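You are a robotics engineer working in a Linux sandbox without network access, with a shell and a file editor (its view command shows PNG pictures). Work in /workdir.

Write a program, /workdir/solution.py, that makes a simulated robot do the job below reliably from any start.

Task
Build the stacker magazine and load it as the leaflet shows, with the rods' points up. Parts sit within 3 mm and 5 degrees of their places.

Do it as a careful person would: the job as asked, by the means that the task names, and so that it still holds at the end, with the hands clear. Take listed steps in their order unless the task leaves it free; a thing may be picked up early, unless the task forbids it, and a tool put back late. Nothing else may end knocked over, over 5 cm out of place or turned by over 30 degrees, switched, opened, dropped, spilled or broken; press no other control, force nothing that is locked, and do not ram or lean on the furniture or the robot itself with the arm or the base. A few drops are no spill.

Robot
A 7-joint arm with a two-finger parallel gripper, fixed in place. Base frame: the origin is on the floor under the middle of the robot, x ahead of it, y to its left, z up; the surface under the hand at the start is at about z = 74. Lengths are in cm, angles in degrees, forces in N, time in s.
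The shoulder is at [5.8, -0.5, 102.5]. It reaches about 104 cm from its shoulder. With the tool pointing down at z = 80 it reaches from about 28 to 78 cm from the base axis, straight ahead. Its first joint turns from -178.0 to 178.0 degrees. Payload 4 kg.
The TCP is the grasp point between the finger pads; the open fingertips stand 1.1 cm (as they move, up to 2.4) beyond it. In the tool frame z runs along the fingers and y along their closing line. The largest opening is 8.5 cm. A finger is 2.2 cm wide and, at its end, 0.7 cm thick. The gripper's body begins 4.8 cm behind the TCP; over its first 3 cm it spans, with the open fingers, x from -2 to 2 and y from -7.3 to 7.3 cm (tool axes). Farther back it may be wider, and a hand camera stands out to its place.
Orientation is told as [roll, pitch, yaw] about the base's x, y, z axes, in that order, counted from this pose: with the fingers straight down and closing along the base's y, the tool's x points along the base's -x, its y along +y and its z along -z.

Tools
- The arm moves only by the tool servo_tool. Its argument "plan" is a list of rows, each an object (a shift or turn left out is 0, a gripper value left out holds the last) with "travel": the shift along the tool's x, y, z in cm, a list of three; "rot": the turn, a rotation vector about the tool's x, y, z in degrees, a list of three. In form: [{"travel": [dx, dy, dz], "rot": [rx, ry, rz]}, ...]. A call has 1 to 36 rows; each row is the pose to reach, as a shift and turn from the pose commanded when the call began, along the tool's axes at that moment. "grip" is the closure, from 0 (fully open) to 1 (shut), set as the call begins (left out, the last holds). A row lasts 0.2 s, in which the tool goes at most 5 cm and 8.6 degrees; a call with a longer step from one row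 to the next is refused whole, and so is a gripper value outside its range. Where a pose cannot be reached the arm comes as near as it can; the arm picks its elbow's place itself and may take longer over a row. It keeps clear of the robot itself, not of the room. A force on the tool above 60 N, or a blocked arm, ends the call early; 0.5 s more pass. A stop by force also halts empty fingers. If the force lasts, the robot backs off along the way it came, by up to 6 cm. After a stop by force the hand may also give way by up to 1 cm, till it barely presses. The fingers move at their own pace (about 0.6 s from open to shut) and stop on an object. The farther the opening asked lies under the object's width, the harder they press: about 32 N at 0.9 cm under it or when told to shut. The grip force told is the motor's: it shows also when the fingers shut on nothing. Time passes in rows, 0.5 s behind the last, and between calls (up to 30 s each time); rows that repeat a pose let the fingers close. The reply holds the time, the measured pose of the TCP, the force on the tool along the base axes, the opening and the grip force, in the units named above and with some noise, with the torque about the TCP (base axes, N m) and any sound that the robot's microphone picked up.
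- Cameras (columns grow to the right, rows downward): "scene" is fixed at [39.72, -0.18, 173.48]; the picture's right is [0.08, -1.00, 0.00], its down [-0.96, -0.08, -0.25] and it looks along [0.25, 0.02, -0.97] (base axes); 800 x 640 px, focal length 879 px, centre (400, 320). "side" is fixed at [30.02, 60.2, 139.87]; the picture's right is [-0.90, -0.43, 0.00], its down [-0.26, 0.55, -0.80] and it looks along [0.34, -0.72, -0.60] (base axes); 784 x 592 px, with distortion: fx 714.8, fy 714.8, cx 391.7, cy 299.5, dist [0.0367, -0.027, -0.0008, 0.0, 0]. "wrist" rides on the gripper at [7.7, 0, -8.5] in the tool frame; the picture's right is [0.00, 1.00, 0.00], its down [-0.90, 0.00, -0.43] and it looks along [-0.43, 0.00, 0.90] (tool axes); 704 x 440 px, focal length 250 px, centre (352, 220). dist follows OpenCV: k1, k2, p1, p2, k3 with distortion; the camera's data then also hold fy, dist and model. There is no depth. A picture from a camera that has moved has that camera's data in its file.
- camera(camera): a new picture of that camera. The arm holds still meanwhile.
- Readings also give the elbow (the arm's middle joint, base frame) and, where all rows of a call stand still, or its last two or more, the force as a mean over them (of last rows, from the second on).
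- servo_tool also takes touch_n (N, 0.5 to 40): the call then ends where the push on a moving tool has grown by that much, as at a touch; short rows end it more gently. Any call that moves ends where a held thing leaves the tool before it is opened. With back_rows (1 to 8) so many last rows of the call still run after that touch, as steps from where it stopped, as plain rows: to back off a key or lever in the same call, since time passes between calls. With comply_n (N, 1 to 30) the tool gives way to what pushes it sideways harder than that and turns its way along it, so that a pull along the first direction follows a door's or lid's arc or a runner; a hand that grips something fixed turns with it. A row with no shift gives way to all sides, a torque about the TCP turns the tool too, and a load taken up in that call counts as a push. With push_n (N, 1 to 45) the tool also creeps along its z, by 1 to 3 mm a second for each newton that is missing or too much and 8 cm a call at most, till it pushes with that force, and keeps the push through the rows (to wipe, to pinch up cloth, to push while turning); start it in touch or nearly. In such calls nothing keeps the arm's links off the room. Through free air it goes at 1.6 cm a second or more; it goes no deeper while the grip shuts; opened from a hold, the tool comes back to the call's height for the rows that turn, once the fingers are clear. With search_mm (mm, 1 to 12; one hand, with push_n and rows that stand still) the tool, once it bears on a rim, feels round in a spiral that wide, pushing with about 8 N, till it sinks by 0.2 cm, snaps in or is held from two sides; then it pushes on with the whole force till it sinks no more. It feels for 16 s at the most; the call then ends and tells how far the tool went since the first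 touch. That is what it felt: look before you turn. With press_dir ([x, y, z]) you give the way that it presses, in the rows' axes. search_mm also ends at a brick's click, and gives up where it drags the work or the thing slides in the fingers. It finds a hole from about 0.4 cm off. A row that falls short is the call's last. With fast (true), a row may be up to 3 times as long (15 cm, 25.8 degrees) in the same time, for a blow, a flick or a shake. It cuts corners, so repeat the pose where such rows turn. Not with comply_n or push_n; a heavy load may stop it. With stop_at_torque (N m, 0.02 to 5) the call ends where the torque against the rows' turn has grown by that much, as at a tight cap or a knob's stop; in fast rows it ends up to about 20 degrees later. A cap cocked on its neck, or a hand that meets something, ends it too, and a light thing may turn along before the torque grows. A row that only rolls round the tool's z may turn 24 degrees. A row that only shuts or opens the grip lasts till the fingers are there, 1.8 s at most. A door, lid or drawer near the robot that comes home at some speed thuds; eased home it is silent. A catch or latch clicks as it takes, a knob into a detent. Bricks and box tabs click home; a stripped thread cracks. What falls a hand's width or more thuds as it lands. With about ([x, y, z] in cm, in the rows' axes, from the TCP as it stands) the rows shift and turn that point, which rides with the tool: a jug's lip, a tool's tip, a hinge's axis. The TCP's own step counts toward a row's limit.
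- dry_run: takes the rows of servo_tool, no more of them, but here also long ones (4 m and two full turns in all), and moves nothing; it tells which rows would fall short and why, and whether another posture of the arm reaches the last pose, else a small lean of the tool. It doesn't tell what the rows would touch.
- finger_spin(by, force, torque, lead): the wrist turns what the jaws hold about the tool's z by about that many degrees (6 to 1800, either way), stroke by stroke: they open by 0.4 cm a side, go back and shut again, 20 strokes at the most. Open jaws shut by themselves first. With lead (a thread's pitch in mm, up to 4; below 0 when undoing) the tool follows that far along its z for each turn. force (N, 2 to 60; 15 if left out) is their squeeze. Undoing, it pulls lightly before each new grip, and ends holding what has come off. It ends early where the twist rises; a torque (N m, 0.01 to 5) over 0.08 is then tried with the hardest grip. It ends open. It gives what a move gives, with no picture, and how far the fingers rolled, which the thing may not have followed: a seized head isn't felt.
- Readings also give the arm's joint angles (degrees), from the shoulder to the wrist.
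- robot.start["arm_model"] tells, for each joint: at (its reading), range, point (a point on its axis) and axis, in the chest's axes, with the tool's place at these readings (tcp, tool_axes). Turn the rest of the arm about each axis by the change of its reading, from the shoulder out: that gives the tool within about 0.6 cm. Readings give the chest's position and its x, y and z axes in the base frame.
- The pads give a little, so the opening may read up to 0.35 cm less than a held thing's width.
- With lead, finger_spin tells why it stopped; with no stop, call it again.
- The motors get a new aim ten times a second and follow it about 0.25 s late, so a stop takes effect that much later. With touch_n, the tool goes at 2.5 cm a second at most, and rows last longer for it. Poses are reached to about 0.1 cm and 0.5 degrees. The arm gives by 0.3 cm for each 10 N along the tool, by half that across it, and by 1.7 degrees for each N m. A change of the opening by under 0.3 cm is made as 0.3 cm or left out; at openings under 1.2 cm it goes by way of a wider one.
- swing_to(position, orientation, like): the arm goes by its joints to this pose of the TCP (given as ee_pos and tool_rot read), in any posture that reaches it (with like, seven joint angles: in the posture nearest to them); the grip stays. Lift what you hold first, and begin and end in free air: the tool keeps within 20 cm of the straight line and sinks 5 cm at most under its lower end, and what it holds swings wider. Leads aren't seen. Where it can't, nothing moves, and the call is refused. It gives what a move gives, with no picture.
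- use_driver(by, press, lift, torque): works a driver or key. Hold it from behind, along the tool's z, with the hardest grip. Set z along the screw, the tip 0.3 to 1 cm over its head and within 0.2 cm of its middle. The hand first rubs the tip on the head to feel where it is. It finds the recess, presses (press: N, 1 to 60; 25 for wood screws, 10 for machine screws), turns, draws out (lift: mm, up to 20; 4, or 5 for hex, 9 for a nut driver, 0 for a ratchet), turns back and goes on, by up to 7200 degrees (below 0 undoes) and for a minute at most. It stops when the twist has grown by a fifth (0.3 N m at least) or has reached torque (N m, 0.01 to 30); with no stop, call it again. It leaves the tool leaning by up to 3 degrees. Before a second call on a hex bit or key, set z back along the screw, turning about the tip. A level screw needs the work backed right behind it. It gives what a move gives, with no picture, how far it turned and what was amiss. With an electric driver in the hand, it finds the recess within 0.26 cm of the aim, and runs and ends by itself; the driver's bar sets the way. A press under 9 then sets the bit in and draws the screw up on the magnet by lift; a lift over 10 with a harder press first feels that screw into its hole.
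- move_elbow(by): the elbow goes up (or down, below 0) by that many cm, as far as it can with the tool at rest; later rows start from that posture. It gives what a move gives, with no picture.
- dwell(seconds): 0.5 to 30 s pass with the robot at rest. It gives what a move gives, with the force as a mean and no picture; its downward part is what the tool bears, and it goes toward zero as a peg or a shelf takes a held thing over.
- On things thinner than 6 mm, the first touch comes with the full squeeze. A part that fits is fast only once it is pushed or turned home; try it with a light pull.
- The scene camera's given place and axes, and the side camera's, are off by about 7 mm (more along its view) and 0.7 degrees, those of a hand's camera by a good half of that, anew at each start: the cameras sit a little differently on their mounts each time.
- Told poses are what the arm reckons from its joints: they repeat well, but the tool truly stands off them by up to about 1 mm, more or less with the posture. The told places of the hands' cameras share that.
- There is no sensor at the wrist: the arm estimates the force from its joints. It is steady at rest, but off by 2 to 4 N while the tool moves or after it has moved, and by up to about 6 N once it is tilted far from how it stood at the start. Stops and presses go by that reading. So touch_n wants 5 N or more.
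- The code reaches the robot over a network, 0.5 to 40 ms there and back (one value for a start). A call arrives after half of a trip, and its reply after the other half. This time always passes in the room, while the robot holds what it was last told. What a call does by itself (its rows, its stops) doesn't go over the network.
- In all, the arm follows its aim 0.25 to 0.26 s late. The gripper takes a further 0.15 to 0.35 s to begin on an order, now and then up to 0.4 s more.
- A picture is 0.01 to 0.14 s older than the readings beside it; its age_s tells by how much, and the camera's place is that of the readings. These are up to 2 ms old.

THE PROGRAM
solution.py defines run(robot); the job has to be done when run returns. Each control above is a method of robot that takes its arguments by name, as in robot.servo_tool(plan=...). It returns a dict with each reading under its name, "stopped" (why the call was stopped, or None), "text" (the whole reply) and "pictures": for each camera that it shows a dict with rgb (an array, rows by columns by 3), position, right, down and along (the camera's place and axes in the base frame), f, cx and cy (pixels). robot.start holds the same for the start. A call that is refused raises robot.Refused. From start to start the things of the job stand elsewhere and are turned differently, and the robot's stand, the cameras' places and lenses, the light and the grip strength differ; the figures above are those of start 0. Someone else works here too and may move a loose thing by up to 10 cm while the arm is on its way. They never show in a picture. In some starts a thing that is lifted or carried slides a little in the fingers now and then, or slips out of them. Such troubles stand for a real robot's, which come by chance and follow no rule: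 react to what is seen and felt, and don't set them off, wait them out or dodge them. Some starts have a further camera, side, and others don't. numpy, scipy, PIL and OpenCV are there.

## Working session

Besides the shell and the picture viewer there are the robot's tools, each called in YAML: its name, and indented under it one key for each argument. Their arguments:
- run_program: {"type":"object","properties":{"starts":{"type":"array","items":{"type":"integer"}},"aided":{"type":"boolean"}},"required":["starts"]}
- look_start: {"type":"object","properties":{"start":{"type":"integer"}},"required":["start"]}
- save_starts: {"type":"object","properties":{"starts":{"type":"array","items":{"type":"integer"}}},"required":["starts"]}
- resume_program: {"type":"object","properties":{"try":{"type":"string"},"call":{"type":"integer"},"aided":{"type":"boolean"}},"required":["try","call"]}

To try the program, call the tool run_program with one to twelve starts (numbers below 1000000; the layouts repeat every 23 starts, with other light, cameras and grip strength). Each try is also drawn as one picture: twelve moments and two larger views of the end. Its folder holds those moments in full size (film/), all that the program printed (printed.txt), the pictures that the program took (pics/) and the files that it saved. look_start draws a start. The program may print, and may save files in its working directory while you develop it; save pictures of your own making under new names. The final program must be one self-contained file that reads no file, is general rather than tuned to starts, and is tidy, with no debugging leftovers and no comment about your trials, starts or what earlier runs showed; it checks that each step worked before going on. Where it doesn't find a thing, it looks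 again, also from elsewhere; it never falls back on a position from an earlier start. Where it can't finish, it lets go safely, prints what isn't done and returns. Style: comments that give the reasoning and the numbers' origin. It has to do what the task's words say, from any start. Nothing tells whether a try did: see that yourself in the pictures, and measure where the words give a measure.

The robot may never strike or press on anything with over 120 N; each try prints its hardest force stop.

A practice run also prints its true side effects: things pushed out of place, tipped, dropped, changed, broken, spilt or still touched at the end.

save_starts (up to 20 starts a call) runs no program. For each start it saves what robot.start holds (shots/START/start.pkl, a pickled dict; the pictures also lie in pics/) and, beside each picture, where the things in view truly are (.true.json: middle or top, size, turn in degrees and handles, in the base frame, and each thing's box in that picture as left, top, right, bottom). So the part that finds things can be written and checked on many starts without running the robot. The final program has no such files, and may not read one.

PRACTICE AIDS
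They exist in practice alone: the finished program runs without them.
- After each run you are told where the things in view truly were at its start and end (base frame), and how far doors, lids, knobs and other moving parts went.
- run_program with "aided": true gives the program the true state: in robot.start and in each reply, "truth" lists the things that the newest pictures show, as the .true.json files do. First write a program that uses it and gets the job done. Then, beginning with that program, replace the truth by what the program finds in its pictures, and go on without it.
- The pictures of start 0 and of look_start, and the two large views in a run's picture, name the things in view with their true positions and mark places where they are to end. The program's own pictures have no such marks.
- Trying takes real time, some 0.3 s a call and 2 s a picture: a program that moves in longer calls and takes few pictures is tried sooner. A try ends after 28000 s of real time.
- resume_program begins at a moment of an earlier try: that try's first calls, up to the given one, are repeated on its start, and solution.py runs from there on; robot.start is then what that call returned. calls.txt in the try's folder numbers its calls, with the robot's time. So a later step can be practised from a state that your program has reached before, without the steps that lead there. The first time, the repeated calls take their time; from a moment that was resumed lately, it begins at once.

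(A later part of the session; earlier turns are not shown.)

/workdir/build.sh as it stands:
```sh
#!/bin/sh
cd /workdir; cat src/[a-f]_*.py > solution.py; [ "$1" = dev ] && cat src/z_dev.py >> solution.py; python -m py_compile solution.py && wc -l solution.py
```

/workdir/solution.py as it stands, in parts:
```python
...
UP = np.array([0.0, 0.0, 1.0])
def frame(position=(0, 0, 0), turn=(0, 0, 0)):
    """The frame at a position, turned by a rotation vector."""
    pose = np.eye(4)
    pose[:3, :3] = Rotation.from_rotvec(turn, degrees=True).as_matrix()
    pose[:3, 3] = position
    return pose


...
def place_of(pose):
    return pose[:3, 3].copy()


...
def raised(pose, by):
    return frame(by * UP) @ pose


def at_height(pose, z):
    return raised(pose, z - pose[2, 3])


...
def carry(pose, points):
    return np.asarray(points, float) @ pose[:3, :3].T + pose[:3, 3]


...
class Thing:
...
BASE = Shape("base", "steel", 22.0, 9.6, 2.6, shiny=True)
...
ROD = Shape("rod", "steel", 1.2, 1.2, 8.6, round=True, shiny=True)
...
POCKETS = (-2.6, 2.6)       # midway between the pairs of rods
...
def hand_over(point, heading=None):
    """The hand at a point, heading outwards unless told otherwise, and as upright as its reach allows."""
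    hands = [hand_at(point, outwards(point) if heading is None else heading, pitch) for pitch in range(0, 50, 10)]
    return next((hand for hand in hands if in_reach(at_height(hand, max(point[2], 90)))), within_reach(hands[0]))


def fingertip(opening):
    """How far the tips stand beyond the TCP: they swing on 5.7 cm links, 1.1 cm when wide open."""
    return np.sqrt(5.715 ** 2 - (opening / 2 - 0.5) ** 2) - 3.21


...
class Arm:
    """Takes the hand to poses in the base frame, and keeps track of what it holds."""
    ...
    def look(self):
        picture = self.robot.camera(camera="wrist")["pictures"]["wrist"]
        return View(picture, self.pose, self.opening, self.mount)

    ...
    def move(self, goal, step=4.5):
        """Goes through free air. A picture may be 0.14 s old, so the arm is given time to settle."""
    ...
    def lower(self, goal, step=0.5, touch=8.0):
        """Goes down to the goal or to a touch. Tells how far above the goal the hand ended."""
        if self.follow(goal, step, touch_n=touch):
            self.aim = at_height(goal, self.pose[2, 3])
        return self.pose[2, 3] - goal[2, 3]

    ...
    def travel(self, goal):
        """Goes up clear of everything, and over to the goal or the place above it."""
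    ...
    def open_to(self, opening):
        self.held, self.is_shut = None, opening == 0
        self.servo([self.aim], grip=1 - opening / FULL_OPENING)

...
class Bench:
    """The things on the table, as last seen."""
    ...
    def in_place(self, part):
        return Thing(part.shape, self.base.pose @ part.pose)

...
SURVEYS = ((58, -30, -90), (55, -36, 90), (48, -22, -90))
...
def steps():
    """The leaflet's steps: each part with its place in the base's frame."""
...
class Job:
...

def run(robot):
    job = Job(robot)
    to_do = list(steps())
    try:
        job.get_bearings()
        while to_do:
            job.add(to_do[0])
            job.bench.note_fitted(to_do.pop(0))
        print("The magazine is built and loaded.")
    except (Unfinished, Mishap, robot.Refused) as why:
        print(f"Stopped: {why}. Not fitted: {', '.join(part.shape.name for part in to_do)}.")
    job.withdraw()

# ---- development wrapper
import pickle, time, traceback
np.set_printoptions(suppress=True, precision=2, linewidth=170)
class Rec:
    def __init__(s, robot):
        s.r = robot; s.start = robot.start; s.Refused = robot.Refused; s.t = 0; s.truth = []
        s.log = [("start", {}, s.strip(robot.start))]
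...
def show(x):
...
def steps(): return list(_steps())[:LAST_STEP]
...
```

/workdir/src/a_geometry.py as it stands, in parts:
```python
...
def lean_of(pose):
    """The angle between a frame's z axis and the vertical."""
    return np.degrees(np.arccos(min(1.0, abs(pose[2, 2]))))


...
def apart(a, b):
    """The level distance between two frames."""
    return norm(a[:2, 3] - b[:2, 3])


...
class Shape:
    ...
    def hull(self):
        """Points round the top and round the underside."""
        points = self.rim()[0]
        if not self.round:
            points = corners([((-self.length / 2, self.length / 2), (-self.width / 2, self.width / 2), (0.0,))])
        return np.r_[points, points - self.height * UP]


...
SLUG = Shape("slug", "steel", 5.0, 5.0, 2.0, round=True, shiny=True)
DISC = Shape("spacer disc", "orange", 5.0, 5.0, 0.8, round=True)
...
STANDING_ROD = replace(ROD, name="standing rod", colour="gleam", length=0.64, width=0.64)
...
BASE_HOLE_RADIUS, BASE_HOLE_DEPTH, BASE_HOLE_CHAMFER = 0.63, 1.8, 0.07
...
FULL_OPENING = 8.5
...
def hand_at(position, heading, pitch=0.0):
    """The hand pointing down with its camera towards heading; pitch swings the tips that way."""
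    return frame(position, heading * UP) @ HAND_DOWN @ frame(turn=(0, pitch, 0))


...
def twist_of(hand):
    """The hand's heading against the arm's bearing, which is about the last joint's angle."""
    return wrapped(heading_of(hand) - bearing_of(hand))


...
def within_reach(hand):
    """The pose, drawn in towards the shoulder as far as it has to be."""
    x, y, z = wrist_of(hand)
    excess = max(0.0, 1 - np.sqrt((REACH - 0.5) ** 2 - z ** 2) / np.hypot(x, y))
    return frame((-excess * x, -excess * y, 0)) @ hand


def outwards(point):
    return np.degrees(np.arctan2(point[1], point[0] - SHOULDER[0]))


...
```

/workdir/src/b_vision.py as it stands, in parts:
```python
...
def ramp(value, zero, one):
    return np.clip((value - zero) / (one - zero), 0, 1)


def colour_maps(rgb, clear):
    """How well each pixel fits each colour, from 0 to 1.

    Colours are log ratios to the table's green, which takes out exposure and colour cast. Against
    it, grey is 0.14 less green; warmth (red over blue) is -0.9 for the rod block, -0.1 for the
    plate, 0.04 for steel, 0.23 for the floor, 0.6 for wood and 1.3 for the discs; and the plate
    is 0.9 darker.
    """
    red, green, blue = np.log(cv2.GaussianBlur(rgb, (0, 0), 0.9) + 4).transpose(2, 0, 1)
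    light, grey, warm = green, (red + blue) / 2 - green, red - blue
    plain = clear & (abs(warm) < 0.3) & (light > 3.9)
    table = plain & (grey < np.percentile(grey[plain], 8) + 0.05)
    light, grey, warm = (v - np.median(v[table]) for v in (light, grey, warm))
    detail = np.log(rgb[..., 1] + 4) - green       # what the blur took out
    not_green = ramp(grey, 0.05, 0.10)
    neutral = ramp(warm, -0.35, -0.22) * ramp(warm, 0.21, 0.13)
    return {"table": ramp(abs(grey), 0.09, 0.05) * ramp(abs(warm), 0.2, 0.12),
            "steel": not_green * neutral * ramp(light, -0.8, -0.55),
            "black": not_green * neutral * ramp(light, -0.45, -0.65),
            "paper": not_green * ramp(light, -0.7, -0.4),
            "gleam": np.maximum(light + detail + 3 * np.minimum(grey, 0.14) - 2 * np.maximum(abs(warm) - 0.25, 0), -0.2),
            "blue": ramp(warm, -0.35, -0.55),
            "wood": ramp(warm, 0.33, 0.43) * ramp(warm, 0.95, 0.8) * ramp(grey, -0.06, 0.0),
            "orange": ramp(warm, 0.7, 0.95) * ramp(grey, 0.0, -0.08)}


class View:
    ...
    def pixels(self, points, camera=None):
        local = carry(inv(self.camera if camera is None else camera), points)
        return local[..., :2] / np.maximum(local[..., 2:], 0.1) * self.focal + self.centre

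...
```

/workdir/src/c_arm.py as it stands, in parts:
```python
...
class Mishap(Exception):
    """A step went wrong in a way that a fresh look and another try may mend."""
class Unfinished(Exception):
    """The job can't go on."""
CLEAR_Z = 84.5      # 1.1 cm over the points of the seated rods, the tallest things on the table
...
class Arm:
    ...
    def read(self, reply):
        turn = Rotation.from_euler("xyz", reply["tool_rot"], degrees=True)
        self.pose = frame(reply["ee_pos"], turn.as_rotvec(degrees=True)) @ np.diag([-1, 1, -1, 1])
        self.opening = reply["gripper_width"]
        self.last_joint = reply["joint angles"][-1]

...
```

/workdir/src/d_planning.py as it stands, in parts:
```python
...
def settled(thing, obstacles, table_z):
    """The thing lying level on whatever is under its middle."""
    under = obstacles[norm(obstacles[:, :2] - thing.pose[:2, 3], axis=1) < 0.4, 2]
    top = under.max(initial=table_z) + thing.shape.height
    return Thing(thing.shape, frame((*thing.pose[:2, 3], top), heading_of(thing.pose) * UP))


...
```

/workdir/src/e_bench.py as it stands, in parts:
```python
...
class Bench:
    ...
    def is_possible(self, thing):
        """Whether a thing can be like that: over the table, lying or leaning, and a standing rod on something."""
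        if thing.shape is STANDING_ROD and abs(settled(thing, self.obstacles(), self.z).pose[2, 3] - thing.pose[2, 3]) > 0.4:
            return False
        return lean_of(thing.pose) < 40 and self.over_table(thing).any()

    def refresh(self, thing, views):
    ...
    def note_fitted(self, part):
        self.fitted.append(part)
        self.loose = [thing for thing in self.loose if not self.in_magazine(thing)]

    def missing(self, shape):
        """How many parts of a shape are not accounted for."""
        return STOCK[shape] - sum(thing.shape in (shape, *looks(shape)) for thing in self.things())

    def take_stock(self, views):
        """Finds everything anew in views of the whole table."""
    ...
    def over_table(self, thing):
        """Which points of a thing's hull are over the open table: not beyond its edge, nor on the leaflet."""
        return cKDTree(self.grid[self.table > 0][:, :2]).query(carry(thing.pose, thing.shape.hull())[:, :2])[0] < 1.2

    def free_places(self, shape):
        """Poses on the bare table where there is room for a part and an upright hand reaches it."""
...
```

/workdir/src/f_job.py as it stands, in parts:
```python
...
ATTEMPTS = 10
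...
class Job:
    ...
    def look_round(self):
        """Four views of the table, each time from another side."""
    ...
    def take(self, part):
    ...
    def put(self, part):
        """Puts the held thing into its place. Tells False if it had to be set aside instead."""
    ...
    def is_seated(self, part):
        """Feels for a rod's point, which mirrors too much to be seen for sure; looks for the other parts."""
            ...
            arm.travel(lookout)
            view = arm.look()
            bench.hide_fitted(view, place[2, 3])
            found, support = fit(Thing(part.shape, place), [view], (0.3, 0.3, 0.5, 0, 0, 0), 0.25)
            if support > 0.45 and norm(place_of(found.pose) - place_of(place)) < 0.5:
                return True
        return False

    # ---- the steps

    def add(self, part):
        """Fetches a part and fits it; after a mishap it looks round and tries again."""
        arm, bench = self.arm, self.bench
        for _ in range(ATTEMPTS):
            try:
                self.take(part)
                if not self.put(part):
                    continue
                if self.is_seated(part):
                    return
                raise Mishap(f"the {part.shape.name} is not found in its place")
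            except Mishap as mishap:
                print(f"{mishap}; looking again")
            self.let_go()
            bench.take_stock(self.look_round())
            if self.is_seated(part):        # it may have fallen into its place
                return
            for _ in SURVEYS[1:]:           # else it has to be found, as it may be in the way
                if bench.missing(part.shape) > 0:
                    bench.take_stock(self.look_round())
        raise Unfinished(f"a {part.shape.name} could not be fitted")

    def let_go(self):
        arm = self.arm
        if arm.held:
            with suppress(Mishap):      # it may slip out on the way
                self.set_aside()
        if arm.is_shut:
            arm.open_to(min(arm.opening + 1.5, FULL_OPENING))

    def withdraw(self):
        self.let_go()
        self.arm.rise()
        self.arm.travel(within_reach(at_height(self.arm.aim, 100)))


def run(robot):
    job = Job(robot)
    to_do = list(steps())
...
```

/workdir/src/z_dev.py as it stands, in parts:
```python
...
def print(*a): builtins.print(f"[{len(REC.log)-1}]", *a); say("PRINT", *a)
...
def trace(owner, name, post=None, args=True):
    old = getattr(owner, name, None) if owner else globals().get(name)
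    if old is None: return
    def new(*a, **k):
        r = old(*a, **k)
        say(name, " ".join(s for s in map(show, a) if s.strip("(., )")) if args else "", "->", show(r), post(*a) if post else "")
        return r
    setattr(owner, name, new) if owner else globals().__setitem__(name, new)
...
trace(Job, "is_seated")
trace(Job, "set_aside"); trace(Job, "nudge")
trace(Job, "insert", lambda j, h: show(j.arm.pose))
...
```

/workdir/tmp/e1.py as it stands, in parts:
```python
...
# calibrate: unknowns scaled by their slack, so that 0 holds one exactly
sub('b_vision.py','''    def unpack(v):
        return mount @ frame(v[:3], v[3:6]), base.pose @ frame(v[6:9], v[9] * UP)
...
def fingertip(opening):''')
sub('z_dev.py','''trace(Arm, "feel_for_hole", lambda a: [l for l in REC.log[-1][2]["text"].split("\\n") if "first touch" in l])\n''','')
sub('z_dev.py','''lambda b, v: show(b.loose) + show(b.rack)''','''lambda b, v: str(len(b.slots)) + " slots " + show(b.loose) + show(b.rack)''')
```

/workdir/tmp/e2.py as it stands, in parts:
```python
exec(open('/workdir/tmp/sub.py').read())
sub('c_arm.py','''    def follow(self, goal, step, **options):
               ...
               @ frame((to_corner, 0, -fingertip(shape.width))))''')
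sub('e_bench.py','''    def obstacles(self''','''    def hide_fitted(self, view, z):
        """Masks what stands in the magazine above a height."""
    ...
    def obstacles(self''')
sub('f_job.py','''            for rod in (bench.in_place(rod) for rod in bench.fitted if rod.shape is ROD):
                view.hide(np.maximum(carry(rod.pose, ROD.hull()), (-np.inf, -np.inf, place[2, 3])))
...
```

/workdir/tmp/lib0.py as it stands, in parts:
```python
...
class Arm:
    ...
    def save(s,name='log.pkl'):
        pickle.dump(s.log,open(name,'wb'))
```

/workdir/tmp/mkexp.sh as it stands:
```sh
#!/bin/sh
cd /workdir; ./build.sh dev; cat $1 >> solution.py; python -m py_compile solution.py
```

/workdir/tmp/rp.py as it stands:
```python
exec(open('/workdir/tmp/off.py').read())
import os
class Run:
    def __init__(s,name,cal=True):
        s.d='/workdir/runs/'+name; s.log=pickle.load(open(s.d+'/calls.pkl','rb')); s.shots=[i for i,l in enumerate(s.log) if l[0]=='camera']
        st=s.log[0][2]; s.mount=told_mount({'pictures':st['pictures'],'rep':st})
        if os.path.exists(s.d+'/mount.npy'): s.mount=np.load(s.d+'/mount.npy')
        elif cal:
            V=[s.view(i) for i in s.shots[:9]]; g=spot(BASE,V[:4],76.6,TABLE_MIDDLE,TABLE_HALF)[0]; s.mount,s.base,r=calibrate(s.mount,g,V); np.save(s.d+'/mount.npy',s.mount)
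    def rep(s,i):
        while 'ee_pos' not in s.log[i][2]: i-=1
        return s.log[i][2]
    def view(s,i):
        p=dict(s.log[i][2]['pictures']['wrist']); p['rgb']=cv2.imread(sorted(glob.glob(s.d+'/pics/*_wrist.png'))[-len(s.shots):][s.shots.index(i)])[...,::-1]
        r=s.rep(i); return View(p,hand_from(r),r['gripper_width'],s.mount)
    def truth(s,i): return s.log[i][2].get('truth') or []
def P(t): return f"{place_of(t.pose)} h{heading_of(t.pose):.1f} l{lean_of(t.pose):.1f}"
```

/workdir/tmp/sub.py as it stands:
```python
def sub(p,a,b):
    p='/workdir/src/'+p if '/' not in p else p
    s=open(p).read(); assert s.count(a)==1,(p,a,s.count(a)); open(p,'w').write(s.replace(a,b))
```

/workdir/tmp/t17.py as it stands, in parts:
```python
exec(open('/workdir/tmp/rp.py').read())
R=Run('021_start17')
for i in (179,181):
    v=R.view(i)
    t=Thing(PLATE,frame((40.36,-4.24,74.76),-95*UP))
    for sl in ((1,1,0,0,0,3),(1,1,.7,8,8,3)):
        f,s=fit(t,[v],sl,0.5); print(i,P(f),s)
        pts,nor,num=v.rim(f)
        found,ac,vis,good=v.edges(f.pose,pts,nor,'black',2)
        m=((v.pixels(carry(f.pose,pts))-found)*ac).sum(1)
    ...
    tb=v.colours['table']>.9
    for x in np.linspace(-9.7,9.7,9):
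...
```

```bash
cd /workdir && python - <<'E'
exec(open('tmp/sub.py').read())
sub('b_vision.py','''"black": not_green * neutral * ramp(light, -0.45, -0.65),''','''"black": not_green * neutral * ramp(light, 0.0, -0.6),''')
sub('b_vision.py','''is 0.9 darker.''','''is 0.9 darker, but only 0.3 where it has a sheen.''')
E
python tmp/t17.py | grep '^1'; sed -n '/^\[3[0-9][0-9]/p;/^\[4[0-9][0-9]/p' runs/021_start7/log.txt | cut -c1-220 | head -70
```

```text
179 [40.36 -4.25 74.76] h-94.7 l0.0 1.0
179 [40.35 -4.26 74.67] h-94.7 l0.5 1.0
181 [40.36 -4.21 74.76] h-94.6 l0.0 0.95
181 [40.36 -4.22 74.73] h-94.6 l0.3 0.9666666666666667
[301  548] refresh slug@[ 60.54 -27.17  75.97]h0l0.0 -> True sup 0.94 TRUE [60.5, -27.2, 75.0] y45.0 t0
[301  548] refresh slug@[ 60.54 -27.17  75.97]h0l0.0 -> True sup 0.91 TRUE [60.5, -27.2, 75.0] y45.0 t0
[305  555] take  -> None w4.99
[307  559] INJ slug [67.24  2.99 87.54]
[309  563] PRINT the slug slipped out of the fingers; looking again
[319  576] take_stock  -> None 0 slots [0, 0, 0, 0](slug@[ 75.28 -15.4   87.76]h-0l30.3)
[326  594] is_seated slug@[-2.6  0.   5.6]h0l0.0 -> False 
[326  594] choose  -> slug@[ 75.28 -15.4   87.76]h-0l30.3 
[329  600] refresh slug@[ 75.28 -15.4   87.76]h-0l30.3 -> False sup 0.00 TRUE [68.9, 8.2, 82.7] y-175.0 t129
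[329  600] PRINT the slug is not where it was; looking again
[337  610] take_stock  -> None 0 slots [0, 0, 0, 0]()
[344  628] is_seated slug@[-2.6  0.   5.6]h0l0.0 -> False 
[344  628] choose  -> slug@[81.99 13.52 75.97]h0l0.0 
[347  633] refresh slug@[81.99 13.55 75.97]h0l0.0 -> True sup 1.00 TRUE [82.0, 13.5, 75.0] y83.0 t0
[349  637] refresh slug@[81.97 13.56 75.97]h0l0.0 -> True sup 1.00 TRUE [82.0, 13.5, 75.0] y83.0 t0
[349  637] refresh slug@[81.98 13.56 75.97]h0l0.0 -> True sup 1.00 TRUE [82.0, 13.5, 75.0] y83.0 t0
[353  643] take  -> None w4.96
[356  648] check_hold  -> None held [-0.04  0.02  1.17]h16l20.0 mid [69.58 13.22 85.48] TRUE [69.6, 13.2, 85.5] y158.0 t0
[356  648] refresh base@[69.51 10.02 76.57]h-90l0.0 -> True sup 1.00 TRUE [69.5, 10.0, 75.3] y-90.0 t0
[358  653] insert [69.5  12.25 83.29]h90l20.0 -> True [69.52 12.27 83.27]h90l20.0
[362  657] is_seated slug@[-2.6  0.   5.6]h0l0.0 -> True 
[362  657] choose  -> slug@[92.52 -8.18 74.63]h-0l32.8 
[365  662] refresh slug@[92.52 -8.18 74.63]h-0l32.8 -> False sup 0.29 TRUE [69.5, 7.4, 78.4] y22.0 t0
[365  662] PRINT the slug is not where it was; looking again
[373  672] take_stock  -> None 0 slots [0, 0, 1, 0]()
[381  694] is_seated slug@[2.6 0.  5.6]h0l0.0 -> False 
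[390  706] take_stock  -> None 0 slots [0, 0, 0, 0](slug@[ 83.27 -10.96  81.26]h-2l36.0)
[390  706] choose  -> slug@[ 83.27 -10.96  81.26]h-2l36.0 
[393  718] refresh slug@[ 83.27 -10.96  81.26]h-2l36.0 -> False sup 0.22 TRUE [69.5, 7.4, 78.4] y22.0 t0
[393  718] PRINT the slug is not where it was; looking again
[401  728] take_stock  -> None 0 slots [0, 0, 0, 0](slug@[69.29  7.12 83.05]h4l38.0)
[408  746] is_seated slug@[2.6 0.  5.6]h0l0.0 -> False 
[408  746] choose  -> slug@[69.29  7.12 83.05]h4l38.0 
[412  755] refresh slug@[69.29  7.12 83.05]h4l38.0 -> False sup 0.49 TRUE [69.0, 7.6, 82.5] y-168.0 t141
[412  755] PRINT the slug is not where it was; looking again
[421  768] take_stock  -> None 0 slots [0, 0, 1, 0]()
[429  790] is_seated slug@[2.6 0.  5.6]h0l0.0 -> False 
[438  802] take_stock  -> None 0 slots [0, 0, 0, 0](slug@[ 81.03 -12.98  83.31]h-0l26.7)
[438  802] choose  -> slug@[ 81.03 -12.98  83.31]h-0l26.7 
[441  814] refresh slug@[ 81.03 -12.98  83.31]h-0l26.7 -> False sup 0.00 TRUE [69.0, 7.6, 82.5] y-168.0 t141
[441  814] PRINT the slug is not where it was; looking again
[449  824] take_stock  -> None 0 slots [0, 0, 0, 0]()
[456  841] is_seated slug@[2.6 0.  5.6]h0l0.0 -> False 
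[456  841] choose  -> slug@[92.23 -8.29 74.97]h0l32.7 
[459  846] refresh slug@[92.23 -8.29 74.97]h0l32.7 -> False sup 0.18 TRUE [69.5, 7.4, 78.4] y22.0 t0
[459  846] PRINT the slug is not where it was; looking again
[467  857] take_stock  -> None 0 slots [0, 0, 1, 0]()
[475  878] is_seated slug@[2.6 0.  5.6]h0l0.0 -> False 
[484  890] take_stock  -> None 0 slots [0, 0, 0, 0](slug@[ 81.63 -12.82  82.94]h-0l27.0)
[484  890] PRINT Stopped: a slug could not be fitted. Not fitted: slug.
[485  898] cpu 116.84680802700001
```

```bash
cd /workdir && cat > tmp/t7.py <<'E'
exec(open('/workdir/tmp/rp.py').read())
R=Run('021_start7')
print(R.shots[-45:])
ims=[]
for i in [s for s in R.shots if 309<s<330][:8]:
    v=R.view(i); u=v.pixels(np.array([[68.9,8.2,82.7]]))[0]
    print(i,u,[(t['name'],t['centre'],t['tilt']) for t in R.truth(i) if 'slug' in t['name'] and t['centre'][2]>82])
    im=cv2.copyMakeBorder(v.rgb[...,::-1].astype('u1'),200,200,200,200,0)
    x,y=np.clip(u.astype(int)+200,100,[1000,740])
    ims.append(cv2.resize(im[y-90:y+90,x-90:x+90],None,fx=2,fy=2,interpolation=cv2.INTER_CUBIC))
while len(ims)<8: ims.append(ims[0]*0)
cv2.imwrite('tmp/o.png',np.vstack([np.hstack(ims[:4]),np.hstack(ims[4:])]))
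E
python tmp/t7.py
```

```text
[381, 384, 386, 388, 390, 393, 395, 397, 399, 401, 403, 405, 408, 412, 415, 417, 419, 421, 423, 426, 429, 432, 434, 436, 438, 441, 443, 445, 447, 449, 451, 453, 456, 459, 461, 463, 465, 467, 469, 472, 475, 478, 480, 482, 484]
313 [ -99.13 -577.14] [('sawn slug', [68.9, 8.2, 82.7], 129)]
315 [103.89  20.02] [('sawn slug', [68.9, 8.2, 82.7], 129)]
317 [181.29 246.54] [('sawn slug', [68.9, 8.2, 82.7], 129)]
319 [221.2  364.85] [('sawn slug', [68.9, 8.2, 82.7], 129)]
321 [221.16 364.72] [('sawn slug', [68.9, 8.2, 82.7], 129)]
323 [362.9  153.56] [('sawn slug', [68.9, 8.2, 82.7], 129)]
326 [346.14 262.47] [('sawn slug', [68.9, 8.2, 82.7], 129)]
329 [ 28.44 416.68] [('sawn slug', [68.9, 8.2, 82.7], 129)]
```

View /workdir/tmp/o.png

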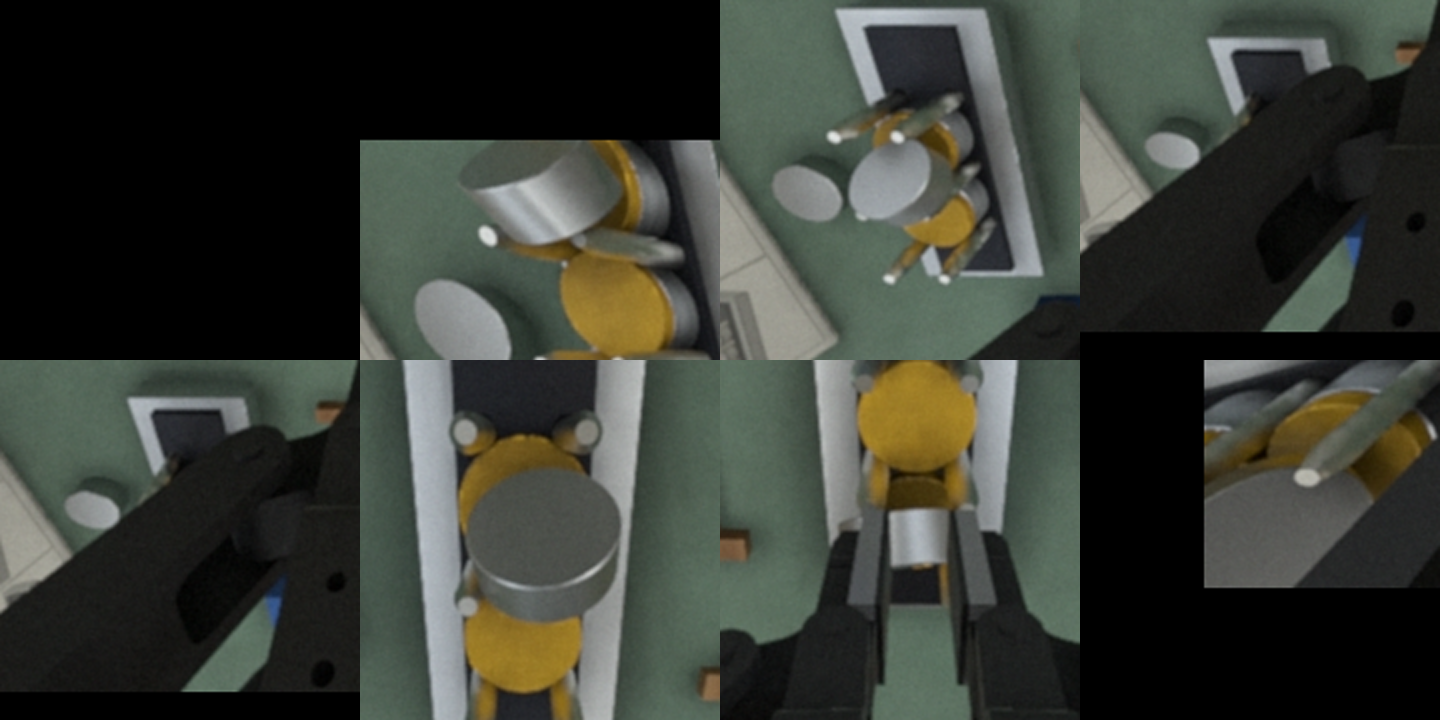

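```bash
cd /workdir && sed -n 305,322p runs/021_start7/calls.txt | cut -c1-200; grep -n "get_bearings\|calibrate" runs/021_start7/log.txt | cut -c1-400; sed -n '/^\[3[2-6][0-9]/p' runs/021_start6/log.txt | cut -c1-200 | head -30; python - <<'E'
import pickle
L=pickle.load(open('/workdir/runs/021_start6/calls.pkl','rb'))
for i in range(280,400):
    t=L[i][2].get('truth')
    if L[i][0]=='camera' and t:
        print(i,[(x['centre'],x['tilt']) for x in t if 'disc' in x['name']])
E
```

```text
305 554.7 s servo_tool
306 556.4 s servo_tool
307 559.3 s servo_tool
308 561.0 s servo_tool
309 562.6 s servo_tool
310 563.7 s servo_tool
311 568.2 s servo_tool
312 569.8 s servo_tool
313 569.8 s camera
314 571.7 s servo_tool
315 571.8 s camera
316 573.7 s servo_tool
317 573.7 s camera
318 575.7 s servo_tool
319 575.7 s camera
320 585.1 s servo_tool
321 585.1 s camera
322 588.1 s servo_tool
1:[  8    9] calibrate  -> ([ 7.78  0.1  -8.6 ]h90l25.3, base@[69.39  9.96 76.58]h-90l0.0, 1.00) 
3:[ 23   37] calibrate  -> ([ 7.64 -0.2  -8.68]h90l25.3, base@[69.49 10.07 76.57]h-90l0.0, 1.00) 
5:[ 23   37] get_bearings  -> None None
[322  591] refresh spacer disc@[ 70.05 -19.68  75.94]h-0l0.0 -> True sup 1.00 TRUE [70.0, -19.7, 75.6] y-98.0 t0
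[324  595] refresh spacer disc@[ 70.01 -19.65  75.94]h-0l0.0 -> True sup 0.92 TRUE [70.0, -19.7, 75.6] y-98.0 t0
[324  595] refresh spacer disc@[ 70.02 -19.66  75.94]h-0l0.0 -> True sup 0.98 TRUE [70.0, -19.7, 75.6] y-98.0 t0
[328  601] take  -> None w4.97
[331  607] check_hold  -> None held [-0.   -0.04  1.49]h-45l0.1 mid [69.47 13.   84.93] TRUE [69.5, 13.0, 85.0] y37.0 t1
[331  607] refresh base@[69.48  9.99 76.54]h-90l0.0 -> True sup 0.95 TRUE [69.5, 10.0, 75.3] y-90.0 t0
[334  615] insert [69.53 12.59 81.63]h90l0.1 -> False [69.6  12.57 82.44]h90l0.1
[337  617] check_hold  -> None held [-0.01 -0.01  1.49]h-45l0.1 mid [69.5  12.97 84.86] TRUE [69.5, 13.0, 84.9] y37.0 t1
[337  617] refresh base@[69.51  9.99 76.54]h-90l0.0 -> True sup 0.95 TRUE [69.5, 10.0, 75.3] y-90.0 t0
[340  625] insert [69.52 12.6  81.63]h90l0.1 -> False [69.56 12.61 82.44]h90l0.1
[343  628] check_hold  -> None held [-0.13 -0.01  1.67]h-45l1.9 mid [69.46 12.88 84.63] TRUE [69.5, 13.0, 84.9] y37.0 t1
[343  628] refresh base@[69.5   9.99 76.54]h-90l0.0 -> True sup 0.95 TRUE [69.5, 10.0, 75.3] y-90.0 t0
[346  636] insert [69.5  12.67 81.82]h90l1.9 -> False [69.56 12.63 82.46]h90l2.1
[346  636] PRINT the spacer disc does not go in; looking again
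[352  650] set_aside  -> None 
[360  659] take_stock  -> None 0 slots [0, 0, 0, 0](spacer disc@[69.89 12.7  79.69]h0l0.8)
[364  668] is_seated spacer disc@[-2.6  0.   3.6]h0l0.0 -> True 
[364  668] choose  -> spacer disc@[60.14 12.04 74.74]h0l0.0 
[368  680] refresh spacer disc@[60.17 12.08 74.74]h0l0.0 -> True sup 1.00 TRUE [60.2, 12.0, 74.4] y-38.0 t0
289 [([69.0, 13.7, 81.8], 64), ([70.0, -19.7, 75.6], 0)]
291 [([69.0, 13.7, 81.8], 64), ([70.0, -19.7, 75.6], 0)]
293 [([69.0, 13.7, 81.8], 64), ([70.0, -19.7, 75.6], 0)]
295 [([69.0, 13.7, 81.8], 64), ([70.0, -19.7, 75.6], 0)]
297 [([69.0, 13.7, 81.8], 64), ([70.0, -19.7, 75.6], 0)]
299 [([69.0, 13.7, 81.8], 64), ([70.0, -19.7, 75.6], 0)]
302 [([69.0, 13.7, 81.8], 64), ([70.0, -19.7, 75.6], 0)]
304 [([69.0, 13.7, 81.8], 64), ([70.0, -19.7, 75.6], 0)]
306 [([69.0, 13.7, 81.8], 64), ([70.0, -19.7, 75.6], 0)]
308 [([69.0, 13.7, 81.8], 64), ([70.0, -19.7, 75.6], 0)]
310 [([69.0, 13.7, 81.8], 64), ([70.0, -19.7, 75.6], 0)]
313 [([69.0, 13.7, 81.8], 64), ([70.0, -19.7, 75.6], 0)]
315 [([69.0, 13.7, 81.8], 64), ([70.0, -19.7, 75.6], 0)]
317 [([69.0, 13.7, 81.8], 64), ([70.0, -19.7, 75.6], 0)]
319 [([69.0, 13.7, 81.8], 64), ([70.0, -19.7, 75.6], 0)]
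322 [([69.0, 13.7, 81.8], 64), ([70.0, -19.7, 75.6], 0)]
324 [([69.0, 13.7, 81.8], 64), ([70.0, -19.7, 75.6], 0)]
331 [([69.0, 13.7, 81.8], 64), ([69.5, 13.0, 85.0], 1)]
337 [([69.7, 12.6, 79.8], 0), ([69.5, 13.0, 84.9], 1)]
343 [([69.7, 12.6, 79.8], 0), ([69.5, 13.0, 84.9], 1)]
354 [([69.7, 12.6, 79.8], 0), ([60.2, 12.0, 74.4], 0)]
356 [([69.7, 12.6, 79.8], 0), ([60.2, 12.0, 74.4], 0)]
358 [([69.7, 12.6, 79.8], 0), ([60.2, 12.0, 74.4], 0)]
360 [([69.7, 12.6, 79.8], 0), ([60.2, 12.0, 74.4], 0)]
362 [([69.7, 12.6, 79.8], 0), ([60.2, 12.0, 74.4], 0)]
364 [([69.7, 12.6, 79.8], 0), ([60.2, 12.0, 74.4], 0)]
368 [([69.7, 12.6, 79.8], 0), ([60.2, 12.0, 74.4], 0)]
370 [([69.7, 12.6, 79.8], 0), ([60.2, 12.0, 74.4], 0)]
377 [([69.7, 12.6, 79.8], 0), ([69.5, 13.0, 84.9], 0)]
383 [([69.7, 12.6, 79.8], 0), ([69.6, 7.4, 79.8], 0)]
386 [([69.7, 12.6, 79.8], 0), ([69.6, 7.4, 79.8], 0)]
388 [([69.7, 12.6, 79.8], 0), ([69.6, 7.4, 79.8], 0)]
399 [([69.7, 12.6, 79.8], 0), ([69.6, 7.4, 79.8], 0)]
```

```bash
cd /workdir && cat > tmp/mkres.py <<'E'
"""mkres.py RUN NFITTED BODYFILE: builds a solution.py that resumes with the bench of that run."""
import sys,subprocess,numpy as np,re
run,n,body=sys.argv[1],int(sys.argv[2]),open(sys.argv[3]).read()
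m=np.load(f'/workdir/runs/{run}/mount.npy')
b=re.findall(r'base@\[([^\]]*)\]h(-?\d+)',open(f'/workdir/runs/{run}/log.txt').read())[1]
subprocess.run('cd /workdir; ./build.sh dev',shell=True)
open('/workdir/solution.py','a').write(f'''
def run(robot):
    global REC, RNG
    RNG = np.random.default_rng(1)
    REC = Rec(robot)
    try:
        job = Job.__new__(Job); job.bench = bench = Bench(); job.surveys = cycle(SURVEYS); job.taken_at = None
        job.arm = arm = Arm.__new__(Arm); arm.robot = REC; arm.held = None; arm.is_shut = False
        arm.read(robot.start); arm.aim = arm.pose; arm.mount = np.array({m.tolist()})
        np.save("mount.npy", arm.mount)
        bench.base = Thing(BASE, frame({[float(x) for x in b[0].split()]}, {b[1]} * UP)); bench.z = bench.base.pose[2, 3] - BASE.height
        todo = list(steps()); bench.fitted = todo[:{n}]; todo = todo[{n}:]
        body(job, arm, bench, todo)
    except Exception: print(traceback.format_exc())
    finally: pickle.dump(REC.log, open("calls.pkl", "wb"))
def near_truth(job):
    job.arm.look()
    print([(t["name"][-4:], np.round(carry(inv(job.bench.base.pose), t["centre"]), 1).tolist(), t["tilt"]) for t in REC.truth if t["name"][-4:] in ("slug", "disc") and norm(np.subtract(t["centre"], place_of(job.bench.base.pose))) < 13])
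'''+body)
E
cat > tmp/b1.py <<'E'
def body(job, arm, bench, todo):
    for x in POCKETS:
        top = max(bench.in_place(p).pose[2, 3] for p in bench.fitted if p.shape is not ROD and abs(p.pose[0, 3] - x) < 3) + todo[0].shape.height
        point = place_of(at_height(bench.base.pose @ frame((x, 0, 0)), top))
        hand = hand_over(point) @ frame((0.0, 0, -fingertip(0.0)))
        arm.travel(raised(hand, 88 - top)); arm.open_to(0.0); near_truth(job)
        for k in range(3):
            gap = arm.lower(raised(hand, 0.4), step=0.4, touch=10.0); print("gap", gap, show(hand)); near_truth(job)
            if gap < 0.3: break
        if gap > 0.3:
            rep = REC.servo_tool(plan=[{}] * 5, push_n=10, search_mm=8); print(rep["text"][:900]); arm.read(rep); arm.aim = arm.pose; near_truth(job)
        arm.move(raised(hand, 88 - top)); near_truth(job)
E
python tmp/mkres.py 021_start7 11 tmp/b1.py
```

```text
1566 solution.py
```

resume_program:
  try: "021_start7"
  call: 318
  aided: true

```text
start 7: the program ran to its end; ended at 603 s after 20 calls; force stops 0; side effects: none; picture: runs/022_start7/film.png
truly, at the start (base frame, cm): guide rod middle [59.8, 36.7, 78.9], turned -89.0 degrees; guide rod middle [59.9, 32.1, 78.9], turned -89.0 degrees; guide rod middle [59.9, 27.5, 78.9], turned -89.0 degrees; guide rod middle [64.6, 36.7, 78.9], turned -89.0 degrees; guide rod middle [64.7, 32.1, 78.9], turned -89.0 degrees; guide rod middle [64.7, 27.5, 78.9], turned -89.0 degrees; lift plate middle [54.6, 12.3, 75.2], turned 53.0 degrees; sawn slug middle [53.2, -3.1, 75.0], turned -15.0 degrees; sawn slug middle [81.9, 13.4, 75.0], turned 83.0 degrees; spacer disc middle [76.5, -10.0, 75.6], turned -62.0 degrees; sawn slug middle [65.8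, -11.5, 75.0], turned -83.0 degrees; sawn slug middle [60.5, -27.2, 75.0], turned 45.0 degrees; spacer disc middle [80.4, -17.4, 75.6], turned -62.0 degrees; plate rest middle [57.0, 9.9, 74.6], turned -91.0 degrees; pad rest middle [78.5, -13.7, 74.6], turned -62.0 degrees; magazine base middle [69.5, 10.0, 75.3], turned -90.0 degrees
truly, at the end (base frame, cm): guide rod middle [67.7, 15.2, 79.1], turned -105.0 degrees; guide rod middle [71.3, 10.1, 79.1], turned -89.0 degrees; guide rod middle [71.3, 15.2, 79.1], turned -120.0 degrees; guide rod middle [67.7, 4.8, 79.1], turned -90.0 degrees; guide rod middle [67.6, 10.1, 79.1], turned -153.0 degrees; guide rod middle [71.3, 4.8, 79.1], turned -105.0 degrees; lift plate middle [69.5, 10.0, 77.0], turned 90.0 degrees; sawn slug middle [69.6, 12.7, 78.4], turned 60.0 degrees; sawn slug middle [82.0, 13.5, 75.0], turned 83.0 degrees; spacer disc middle [69.4, 7.6, 79.8], turned -159.0 degrees; sawn slug middle [69.5, 7.5, 78.4], turned 22.0 degrees; sawn slug middle [68.5, 8.8, 82.8], turned -165.0 degrees; spacer disc middle [69.5, 12.7, 79.8], turned 41.0 degrees; magazine base middle [69.5, 10.0, 75.3], turned -90.0 degrees; plate rest middle [57.0, 9.9, 74.6], turned -91.0 degrees; pad rest middle [78.5, -13.7, 74.6], turned -62.0 degrees
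[3] [('slug', [-2.5, 0.1, 1.8], 0), ('disc', [2.7, 0.0, 3.2], 0), ('slug', [2.7, 0.0, 1.8], 0), ('slug', [1.9, -0.6, 6.1], 129), ('disc', [-2.6, 0.0, 3.2], 0)]
[4] gap -0.043085718659071404 [69.49 12.67 84.65]h11l0.0
[5] [('slug', [-2.5, 0.1, 1.8], 0), ('disc', [2.7, 0.0, 3.2], 0), ('slug', [2.7, 0.0, 1.8], 0), ('slug', [1.9, -0.6, 6.1], 129), ('disc', [-2.6, 0.0, 3.2], 0)]
[7] [('slug', [-2.5, 0.1, 1.8], 0), ('disc', [2.7, 0.0, 3.2], 0), ('slug', [2.7, 0.0, 1.8], 0), ('slug', [1.9, -0.6, 6.1], 129), ('disc', [-2.6, 0.0, 3.2], 0)]
[10] [('slug', [-2.5, 0.1, 1.8], 0), ('disc', [2.7, 0.0, 3.2], 0), ('slug', [2.7, 0.0, 1.8], 0), ('slug', [1.9, -0.6, 6.1], 129), ('disc', [-2.6, 0.0, 3.2], 0)]
[11] gap 0.7969142813409178 [69.49  7.47 84.65]h7l0.0
[12] [('slug', [-2.6, 0.1, 1.8], 0), ('disc', [2.7, -0.1, 3.2], 0), ('slug', [2.6, 0.0, 1.8], 0), ('slug', [1.7, -0.7, 6.1], 130), ('disc', [-2.6, 0.0, 3.2], 0)]
[13] gap 0.7969142813409178 [69.49  7.47 84.65]h7l0.0
[14] [('slug', [-2.6, 0.1, 1.8], 0), ('disc', [2.6, -0.1, 3.2], 0), ('slug', [2.6, 0.0, 1.8], 0), ('slug', [1.7, -0.7, 6.1], 129), ('disc', [-2.6, 0.0, 3.2], 0)]
[15] gap 0.7569142813409258 [69.49  7.47 84.65]h7l0.0
[16] [('slug', [-2.6, 0.1, 1.8], 0), ('disc', [2.6, -0.1, 3.2], 0), ('slug', [2.6, 0.0, 1.8], 0), ('slug', [1.7, -0.8, 6.1], 129), ('disc', [-2.6, 0.0, 3.2], 0)]
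[17] t: 601.9
ee_pos: [69.94, 6.24, 83.15]
tool_rot: [-2.9, -1.9, -172.5]
contact_force: [0.1, -0.7, 1.0]
mean force: [1.22, -2.23, 7.85]
torque: [0.22, 0.15, 0.01]
gripper_width: 0.0
gripper_force: 20.4
joint angles: [6.1, 58.1, 5.1, 51.6, -7.4, 72.6, 6.5]
elbow: [41.58, 3.2, 124.59]
joints allow a turn about the tool's z of: [200.0, -190.0]
the tool went since the first touch: [0.34, -1.05, -2.66]
chest position: [0.01, 0.0, 102.46]
chest axes: [[1.0, 0.0, 0.0], [0.0, 1.0, 0.0], [0.0, 0.0, 1.0]]
stopped in row 5: it sank and bears again, or is held from two sides; the commanded pose is now the measured one
[18] [('slug', [-2.6, 0.1, 1.8], 0), ('disc', [2.5, -0.1, 3.2], 0), ('slug', [2.6, 0.0, 1.8], 0), ('slug', [1.3, -1.0, 6.2], 112), ('disc', [-2.6, 0.0, 3.2], 0)]
[20] [('slug', [-2.6, 0.1, 1.8], 0), ('disc', [2.5, -0.1, 3.2], 0), ('slug', [2.6, 0.0, 1.8], 0), ('slug', [1.3, -1.0, 6.2], 112), ('disc', [-2.6, 0.0, 3.2], 0)]
```

```bash
cd /workdir && sed -n '/^\[2[89][0-9]/p;/^\[3[01][0-9]/p' runs/021_start6/log.txt | cut -c1-200 | head -20; cat tmp/t_stand.py; sed -n '/^\[1[5-9][0-9]/p;/^\[2[0-9][0-9]/p' runs/021_start14/log.txt | cut -c1-200 | head -50
```

```text
[281  518] take  -> None w4.97
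[283  522] INJ spacer disc [69.73  9.96 86.69]
[285  524] PRINT the spacer disc slipped out of the fingers; looking again
[295  538] take_stock  -> None 0 slots [0, 0, 0, 1]()
[302  554] is_seated spacer disc@[-2.6  0.   3.6]h0l0.0 -> False 
[310  562] take_stock  -> None 0 slots [0, 0, 0, 1]()
[319  579] take_stock  -> None 0 slots [0, 0, 0, 1]()
[319  579] choose  -> spacer disc@[ 70.22 -19.6   75.6 ]h-0l0.7 
exec(open('/workdir/tmp/rp.py').read())
import re
for name in sys.argv[1:]:
    r=Run(name); b=Bench()
    V=[r.view(i) for i in r.shots[:4]]
    g=spot(BASE,V,76.6,TABLE_MIDDLE,TABLE_HALF)[0]; b.base=recognise([g],V)[0]; b.take_stock(V)
    print(name,[b.missing(s) for s in STOCK],[P(t) for t in b.search(STANDING_ROD,V,dropped=True)])
    parts=list(steps()); n=0
    for l in open(r.d+'/log.txt'):
        m=re.match(r'\[ *(\d+) +\d+\] (.*)',l)
        if not m: continue
        i,t=int(m[1]),m[2]
        if t.startswith('is_seated') and 'True' in t: b.note_fitted(parts[n]); n+=1
        if t.startswith('take_stock') and i>30 and i<330:
            ids=[k for k in r.shots if k<=i][-4:]; V=[r.view(k) for k in ids]; t0=time.time(); b.take_stock(V); t1=time.time()
            tr={tuple(t['centre']):t['tilt'] for k in ids for t in r.truth(k) if t['name'].endswith('rod') and (t['tilt']>3 or t['centre'][2]<78.6 or t['centre'][2]>79.5)}
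            print(' ',i,[b.missing(s) for s in STOCK],[t.shape.name+P(t) for t in b.loose if 'rod' in t.shape.name],'TRUE',tr,'ALL',[(place_of(t.pose),round(point_support(t,V),2)) for t in b.search(STANDING_ROD,V,dropped=True)],f'{t1-t0:.0f}s {time.time()-t1:.0f}s',flush=True)
[153  289] take  -> None w5.73
[156  292] check_hold  -> None held [0.01 0.01 1.29]h-180l0.2 mid [43.44 18.06 84.85] TRUE [43.4, 18.0, 84.9] y-90.0 t0
[156  292] refresh base@[54.48 15.07 76.57]h-90l0.0 -> True sup 0.94 TRUE [54.5, 15.0, 75.3] y-90.0 t0
[157  292] INJ lift plate [47.14 17.05 86.58]
[159  295] PRINT the lift plate slipped out of the fingers; looking again
[169  305] take_stock  -> None 0 slots [0, 0, 0, 0]()
[177  323] is_seated lift plate@[0.  0.  0.8]h0l0.0 -> False 
[177  323] choose  -> lift plate@[46.59 15.29 74.77]h-90l0.0 
[180  332] refresh lift plate@[47.04 15.91 76.75]h-90l10.5 -> True sup 0.67 TRUE [46.9, 15.9, 76.3] y-90.0 t165
[182  336] refresh lift plate@[47.06 15.91 76.71]h-90l10.0 -> True sup 0.64 TRUE [46.9, 15.9, 76.3] y-90.0 t165
[189  359] nudge lift plate@[45.09 15.9  76.37]h-90l10.0 -> None 
[192  367] refresh lift plate@[45.09 15.9  76.37]h-90l10.0 -> False sup 0.34 TRUE [46.9, 15.9, 75.4] y-90.0 t162
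[192  367] PRINT the lift plate is not where it was; looking again
[201  380] take_stock  -> None 0 slots [0, 0, 0, 0]()
[208  395] is_seated lift plate@[0.  0.  0.8]h0l0.0 -> False 
[208  395] choose  -> lift plate@[46.97 16.02 75.66]h-90l16.4 
[211  402] refresh lift plate@[46.5  16.68 75.53]h-88l18.4 -> True sup 0.60 TRUE [46.9, 15.9, 75.4] y-90.0 t162
[213  405] refresh lift plate@[46.55 16.56 75.4 ]h-88l17.3 -> True sup 0.65 TRUE [46.9, 15.9, 75.4] y-90.0 t162
[220  424] nudge lift plate@[42.7  16.59 76.49]h-88l17.3 -> None 
[222  429] refresh lift plate@[45.99 16.15 75.47]h-90l13.3 -> True sup 0.77 TRUE [45.9, 16.1, 75.2] y-90.0 t163
[224  435] refresh lift plate@[45.99 16.15 75.47]h-90l13.3 -> True sup 0.96 TRUE [45.9, 16.1, 75.2] y-90.0 t163
[231  452] nudge lift plate@[44.05 16.16 75.93]h-90l13.3 -> None 
[231  452] PRINT the lift plate is not seen well or can't be reached; looking again
[239  462] take_stock  -> None 0 slots [0, 0, 0, 0]()
[246  476] is_seated lift plate@[0.  0.  0.8]h0l0.0 -> False 
[246  476] choose  -> lift plate@[44.98 16.09 75.53]h-89l16.1 
[249  483] refresh lift plate@[44.9  16.23 75.4 ]h-89l15.8 -> True sup 0.67 TRUE [44.8, 16.1, 75.2] y-90.0 t164
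[256  503] nudge lift plate@[43.51 17.62 75.76]h-89l15.8 -> None 
[258  508] refresh lift plate@[44.17 16.97 75.48]h-90l14.8 -> True sup 0.88 TRUE [44.1, 16.9, 75.2] y-90.0 t164
[260  515] refresh lift plate@[44.23 16.99 75.47]h-89l14.8 -> True sup 0.74 TRUE [44.1, 16.9, 75.2] y-90.0 t164
[267  536] nudge lift plate@[42.84 18.39 75.82]h-89l14.8 -> None 
[269  542] refresh lift plate@[43.1  18.01 75.49]h-89l14.9 -> True sup 1.00 TRUE [43.0, 18.0, 75.2] y-89.0 t164
[271  546] refresh lift plate@[43.1  17.99 75.49]h-89l14.9 -> True sup 0.72 TRUE [43.0, 18.0, 75.2] y-89.0 t164
[271  546] refresh lift plate@[43.1  18.   75.49]h-89l14.9 -> True sup 0.86 TRUE [43.0, 18.0, 75.2] y-89.0 t164
[275  552] take  -> None w5.73
[281  564] set_aside  -> None 
[281  564] choose  -> lift plate@[34.   20.   74.77]h-90l0.0 
[284  567] refresh lift plate@[33.96 20.1  75.08]h-91l11.7 -> True sup 0.83 TRUE [34.0, 20.0, 75.0] y-90.0 t167
[286  569] refresh lift plate@[33.96 20.06 75.08]h-91l11.7 -> True sup 0.88 TRUE [34.0, 20.0, 75.0] y-90.0 t167
[288  572] refresh lift plate@[33.9  20.04 75.33]h-91l13.2 -> True sup 0.93 TRUE [34.0, 20.0, 75.0] y-90.0 t167
[288  572] refresh lift plate@[33.9  20.04 75.33]h-91l13.2 -> True sup 0.94 TRUE [34.0, 20.0, 75.0] y-90.0 t167
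[292  578] take  -> None w5.67
[295  582] check_hold  -> None held [-0.04 -0.    1.62]h180l0.1 mid [43.46 18.02 84.86] TRUE [43.5, 18.0, 85.0] y-90.0 t179
[295  582] refresh base@[54.49 15.1  76.57]h-90l0.0 -> True sup 0.94 TRUE [54.5, 15.0, 75.3] y-90.0 t0
[297  590] insert [54.49 15.15 78.99]h90l0.1 -> True [54.5  15.17 78.96]h90l0.3
```

```bash
cd /workdir && cp -r src tmp/src_021 && python - <<'E'
exec(open('tmp/sub.py').read())
sub('e_bench.py','''        """Whether a thing can be like that: over the table, lying or leaning, and a standing rod on something."""
        if thing.shape is STANDING_ROD and abs(settled(thing, self.obstacles(), self.z).pose[2, 3] - thing.pose[2, 3]) > 0.4:
            return False
        return lean_of(thing.pose) < 40 and self.over_table(thing).any()
''','''        """Whether a thing can be like that: over the table, and lying or leaning on something.

        Between the rods a leaning part isn't seen well enough to be believed.
        """
        obstacles = self.obstacles()
        under = obstacles[norm(obstacles[:, :2] - thing.pose[:2, 3], axis=1) < thing.shape.length / 2, 2]
        lowest = carry(thing.pose, thing.shape.hull())[:, 2].min()
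        x, y, _ = abs(carry(inv(self.base.pose), place_of(thing.pose)))
        most_lean = 12 if thing.shape in (SLUG, DISC) and x < 6 and y < 3 else 40
        slack = 0.4 if thing.shape is STANDING_ROD else 1.5     # a lean leaves the height vague
        return (self.z - slack < lowest < under.max(initial=self.z) + slack
                and lean_of(thing.pose) < most_lean and self.over_table(thing).any())
''')
sub('f_job.py','''    # ---- the steps

    def add(self, part):
        """Fetches a part and fits it; after a mishap it looks round and tries again."""
        arm, bench = self.arm, self.bench
        for _ in range(ATTEMPTS):
            try:
                self.take(part)
                if not self.put(part):
                    continue
                if self.is_seated(part):
                    return
                raise Mishap(f"the {part.shape.name} is not found in its place")
            except Mishap as mishap:
                print(f"{mishap}; looking again")
            self.let_go()
            bench.take_stock(self.look_round())
            if self.is_seated(part):        # it may have fallen into its place
                return
            for _ in SURVEYS[1:]:           # else it has to be found, as it may be in the way
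                if bench.missing(part.shape) > 0:
                    bench.take_stock(self.look_round())
        raise Unfinished(f"a {part.shape.name} could not be fitted")
''','''    # ---- the steps

    def add(self, part):
        """Fetches a part and fits it; after a mishap it looks round and tries again."""
        in_doubt = False
        for _ in range(ATTEMPTS):
            try:
                if in_doubt and self.recover(part):
                    return
                in_doubt = False
                self.take(part)
                if self.put(part):
                    if self.is_seated(part):
                        return
                    raise Mishap(f"the {part.shape.name} is not found in its place")
            except Mishap as mishap:
                print(f"{mishap}; looking again")
                in_doubt = True
        raise Unfinished(f"a {part.shape.name} could not be fitted")

    def recover(self, part):
        """Finds out where everything is. Tells whether the part has ended in its place after all."""
        bench = self.bench
        self.let_go()
        bench.take_stock(self.look_round())
        if self.is_seated(part):
            return True
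        for _ in SURVEYS[1:]:       # a lost part has to be found, as it may be in the way
            if bench.missing(part.shape) > 0:
                bench.take_stock(self.look_round())
        if bench.missing(part.shape) > 0 and part.shape in (SLUG, DISC):
            for x in POCKETS:
                self.clear_pocket(x)
            bench.take_stock(self.look_round())
            return self.is_seated(part)
        return False

    def clear_pocket(self, x):
        """Shuts the fingers just over a pocket's pile, and lays whatever leans there on the table."""
        arm, bench = self.arm, self.bench
        pile = max(part.pose[2, 3] for part in bench.fitted if part.shape is not ROD and abs(part.pose[0, 3] - x) < 3)
        tips = max(pile + 0.2, ROD.height - BASE_HOLE_DEPTH - 3.8)      # only so much of them fits between the rods
        hand = min((bench.base.pose @ hand_at((x, 0, tips + fingertip(0.0)), heading) for heading in (0, 180)),
                   key=lambda hand: abs(twist_of(hand)))
        above = within_reach(at_height(hand, CLEAR_Z + 5.5))            # a slug on its edge is 5.4 cm tall
        arm.travel(above)
        arm.open_to(FULL_OPENING)
        arm.move(at_height(hand, bench.base.pose[2, 3] + pile + 7))
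        arm.lower(hand)
        arm.open_to(0.0)
        width = arm.opening
        arm.move(above, step=1.0)
        if min(width, arm.opening) > 0.4:
            room = replace(SLUG, length=14.0, width=14.0, height=0.0)
            spot = place_of(min(bench.free_places(room), key=lambda place: apart(place, hand), default=self.taken_at))
            # Caught by its faces, it has to be tipped so that it won't stay standing on its edge.
            hand = hand_at(spot, outwards(spot)) @ frame(turn=(30 * (width < 3), 0, 0)) @ frame((0, 0, -fingertip(width)))
            arm.travel(at_height(hand, above[2, 3]))
            arm.lower(hand, step=0.3, touch=6.0)
            arm.open_to(FULL_OPENING)
''')
sub('z_dev.py','''trace(Job, "set_aside")''','''trace(Job, "clear_pocket", lambda j, x: f"w{j.arm.opening}"); trace(Job, "set_aside")''')
E
cat > tmp/b1.py <<'E'
def body(job, arm, bench, todo):
    near_truth(job)
    for part in todo:
        if not (part is todo[0] and job.recover(part)):
            job.add(part)
        bench.note_fitted(part)
    job.withdraw()
E
python tmp/mkres.py 021_start7 11 tmp/b1.py
```

```text
1611 solution.py
```

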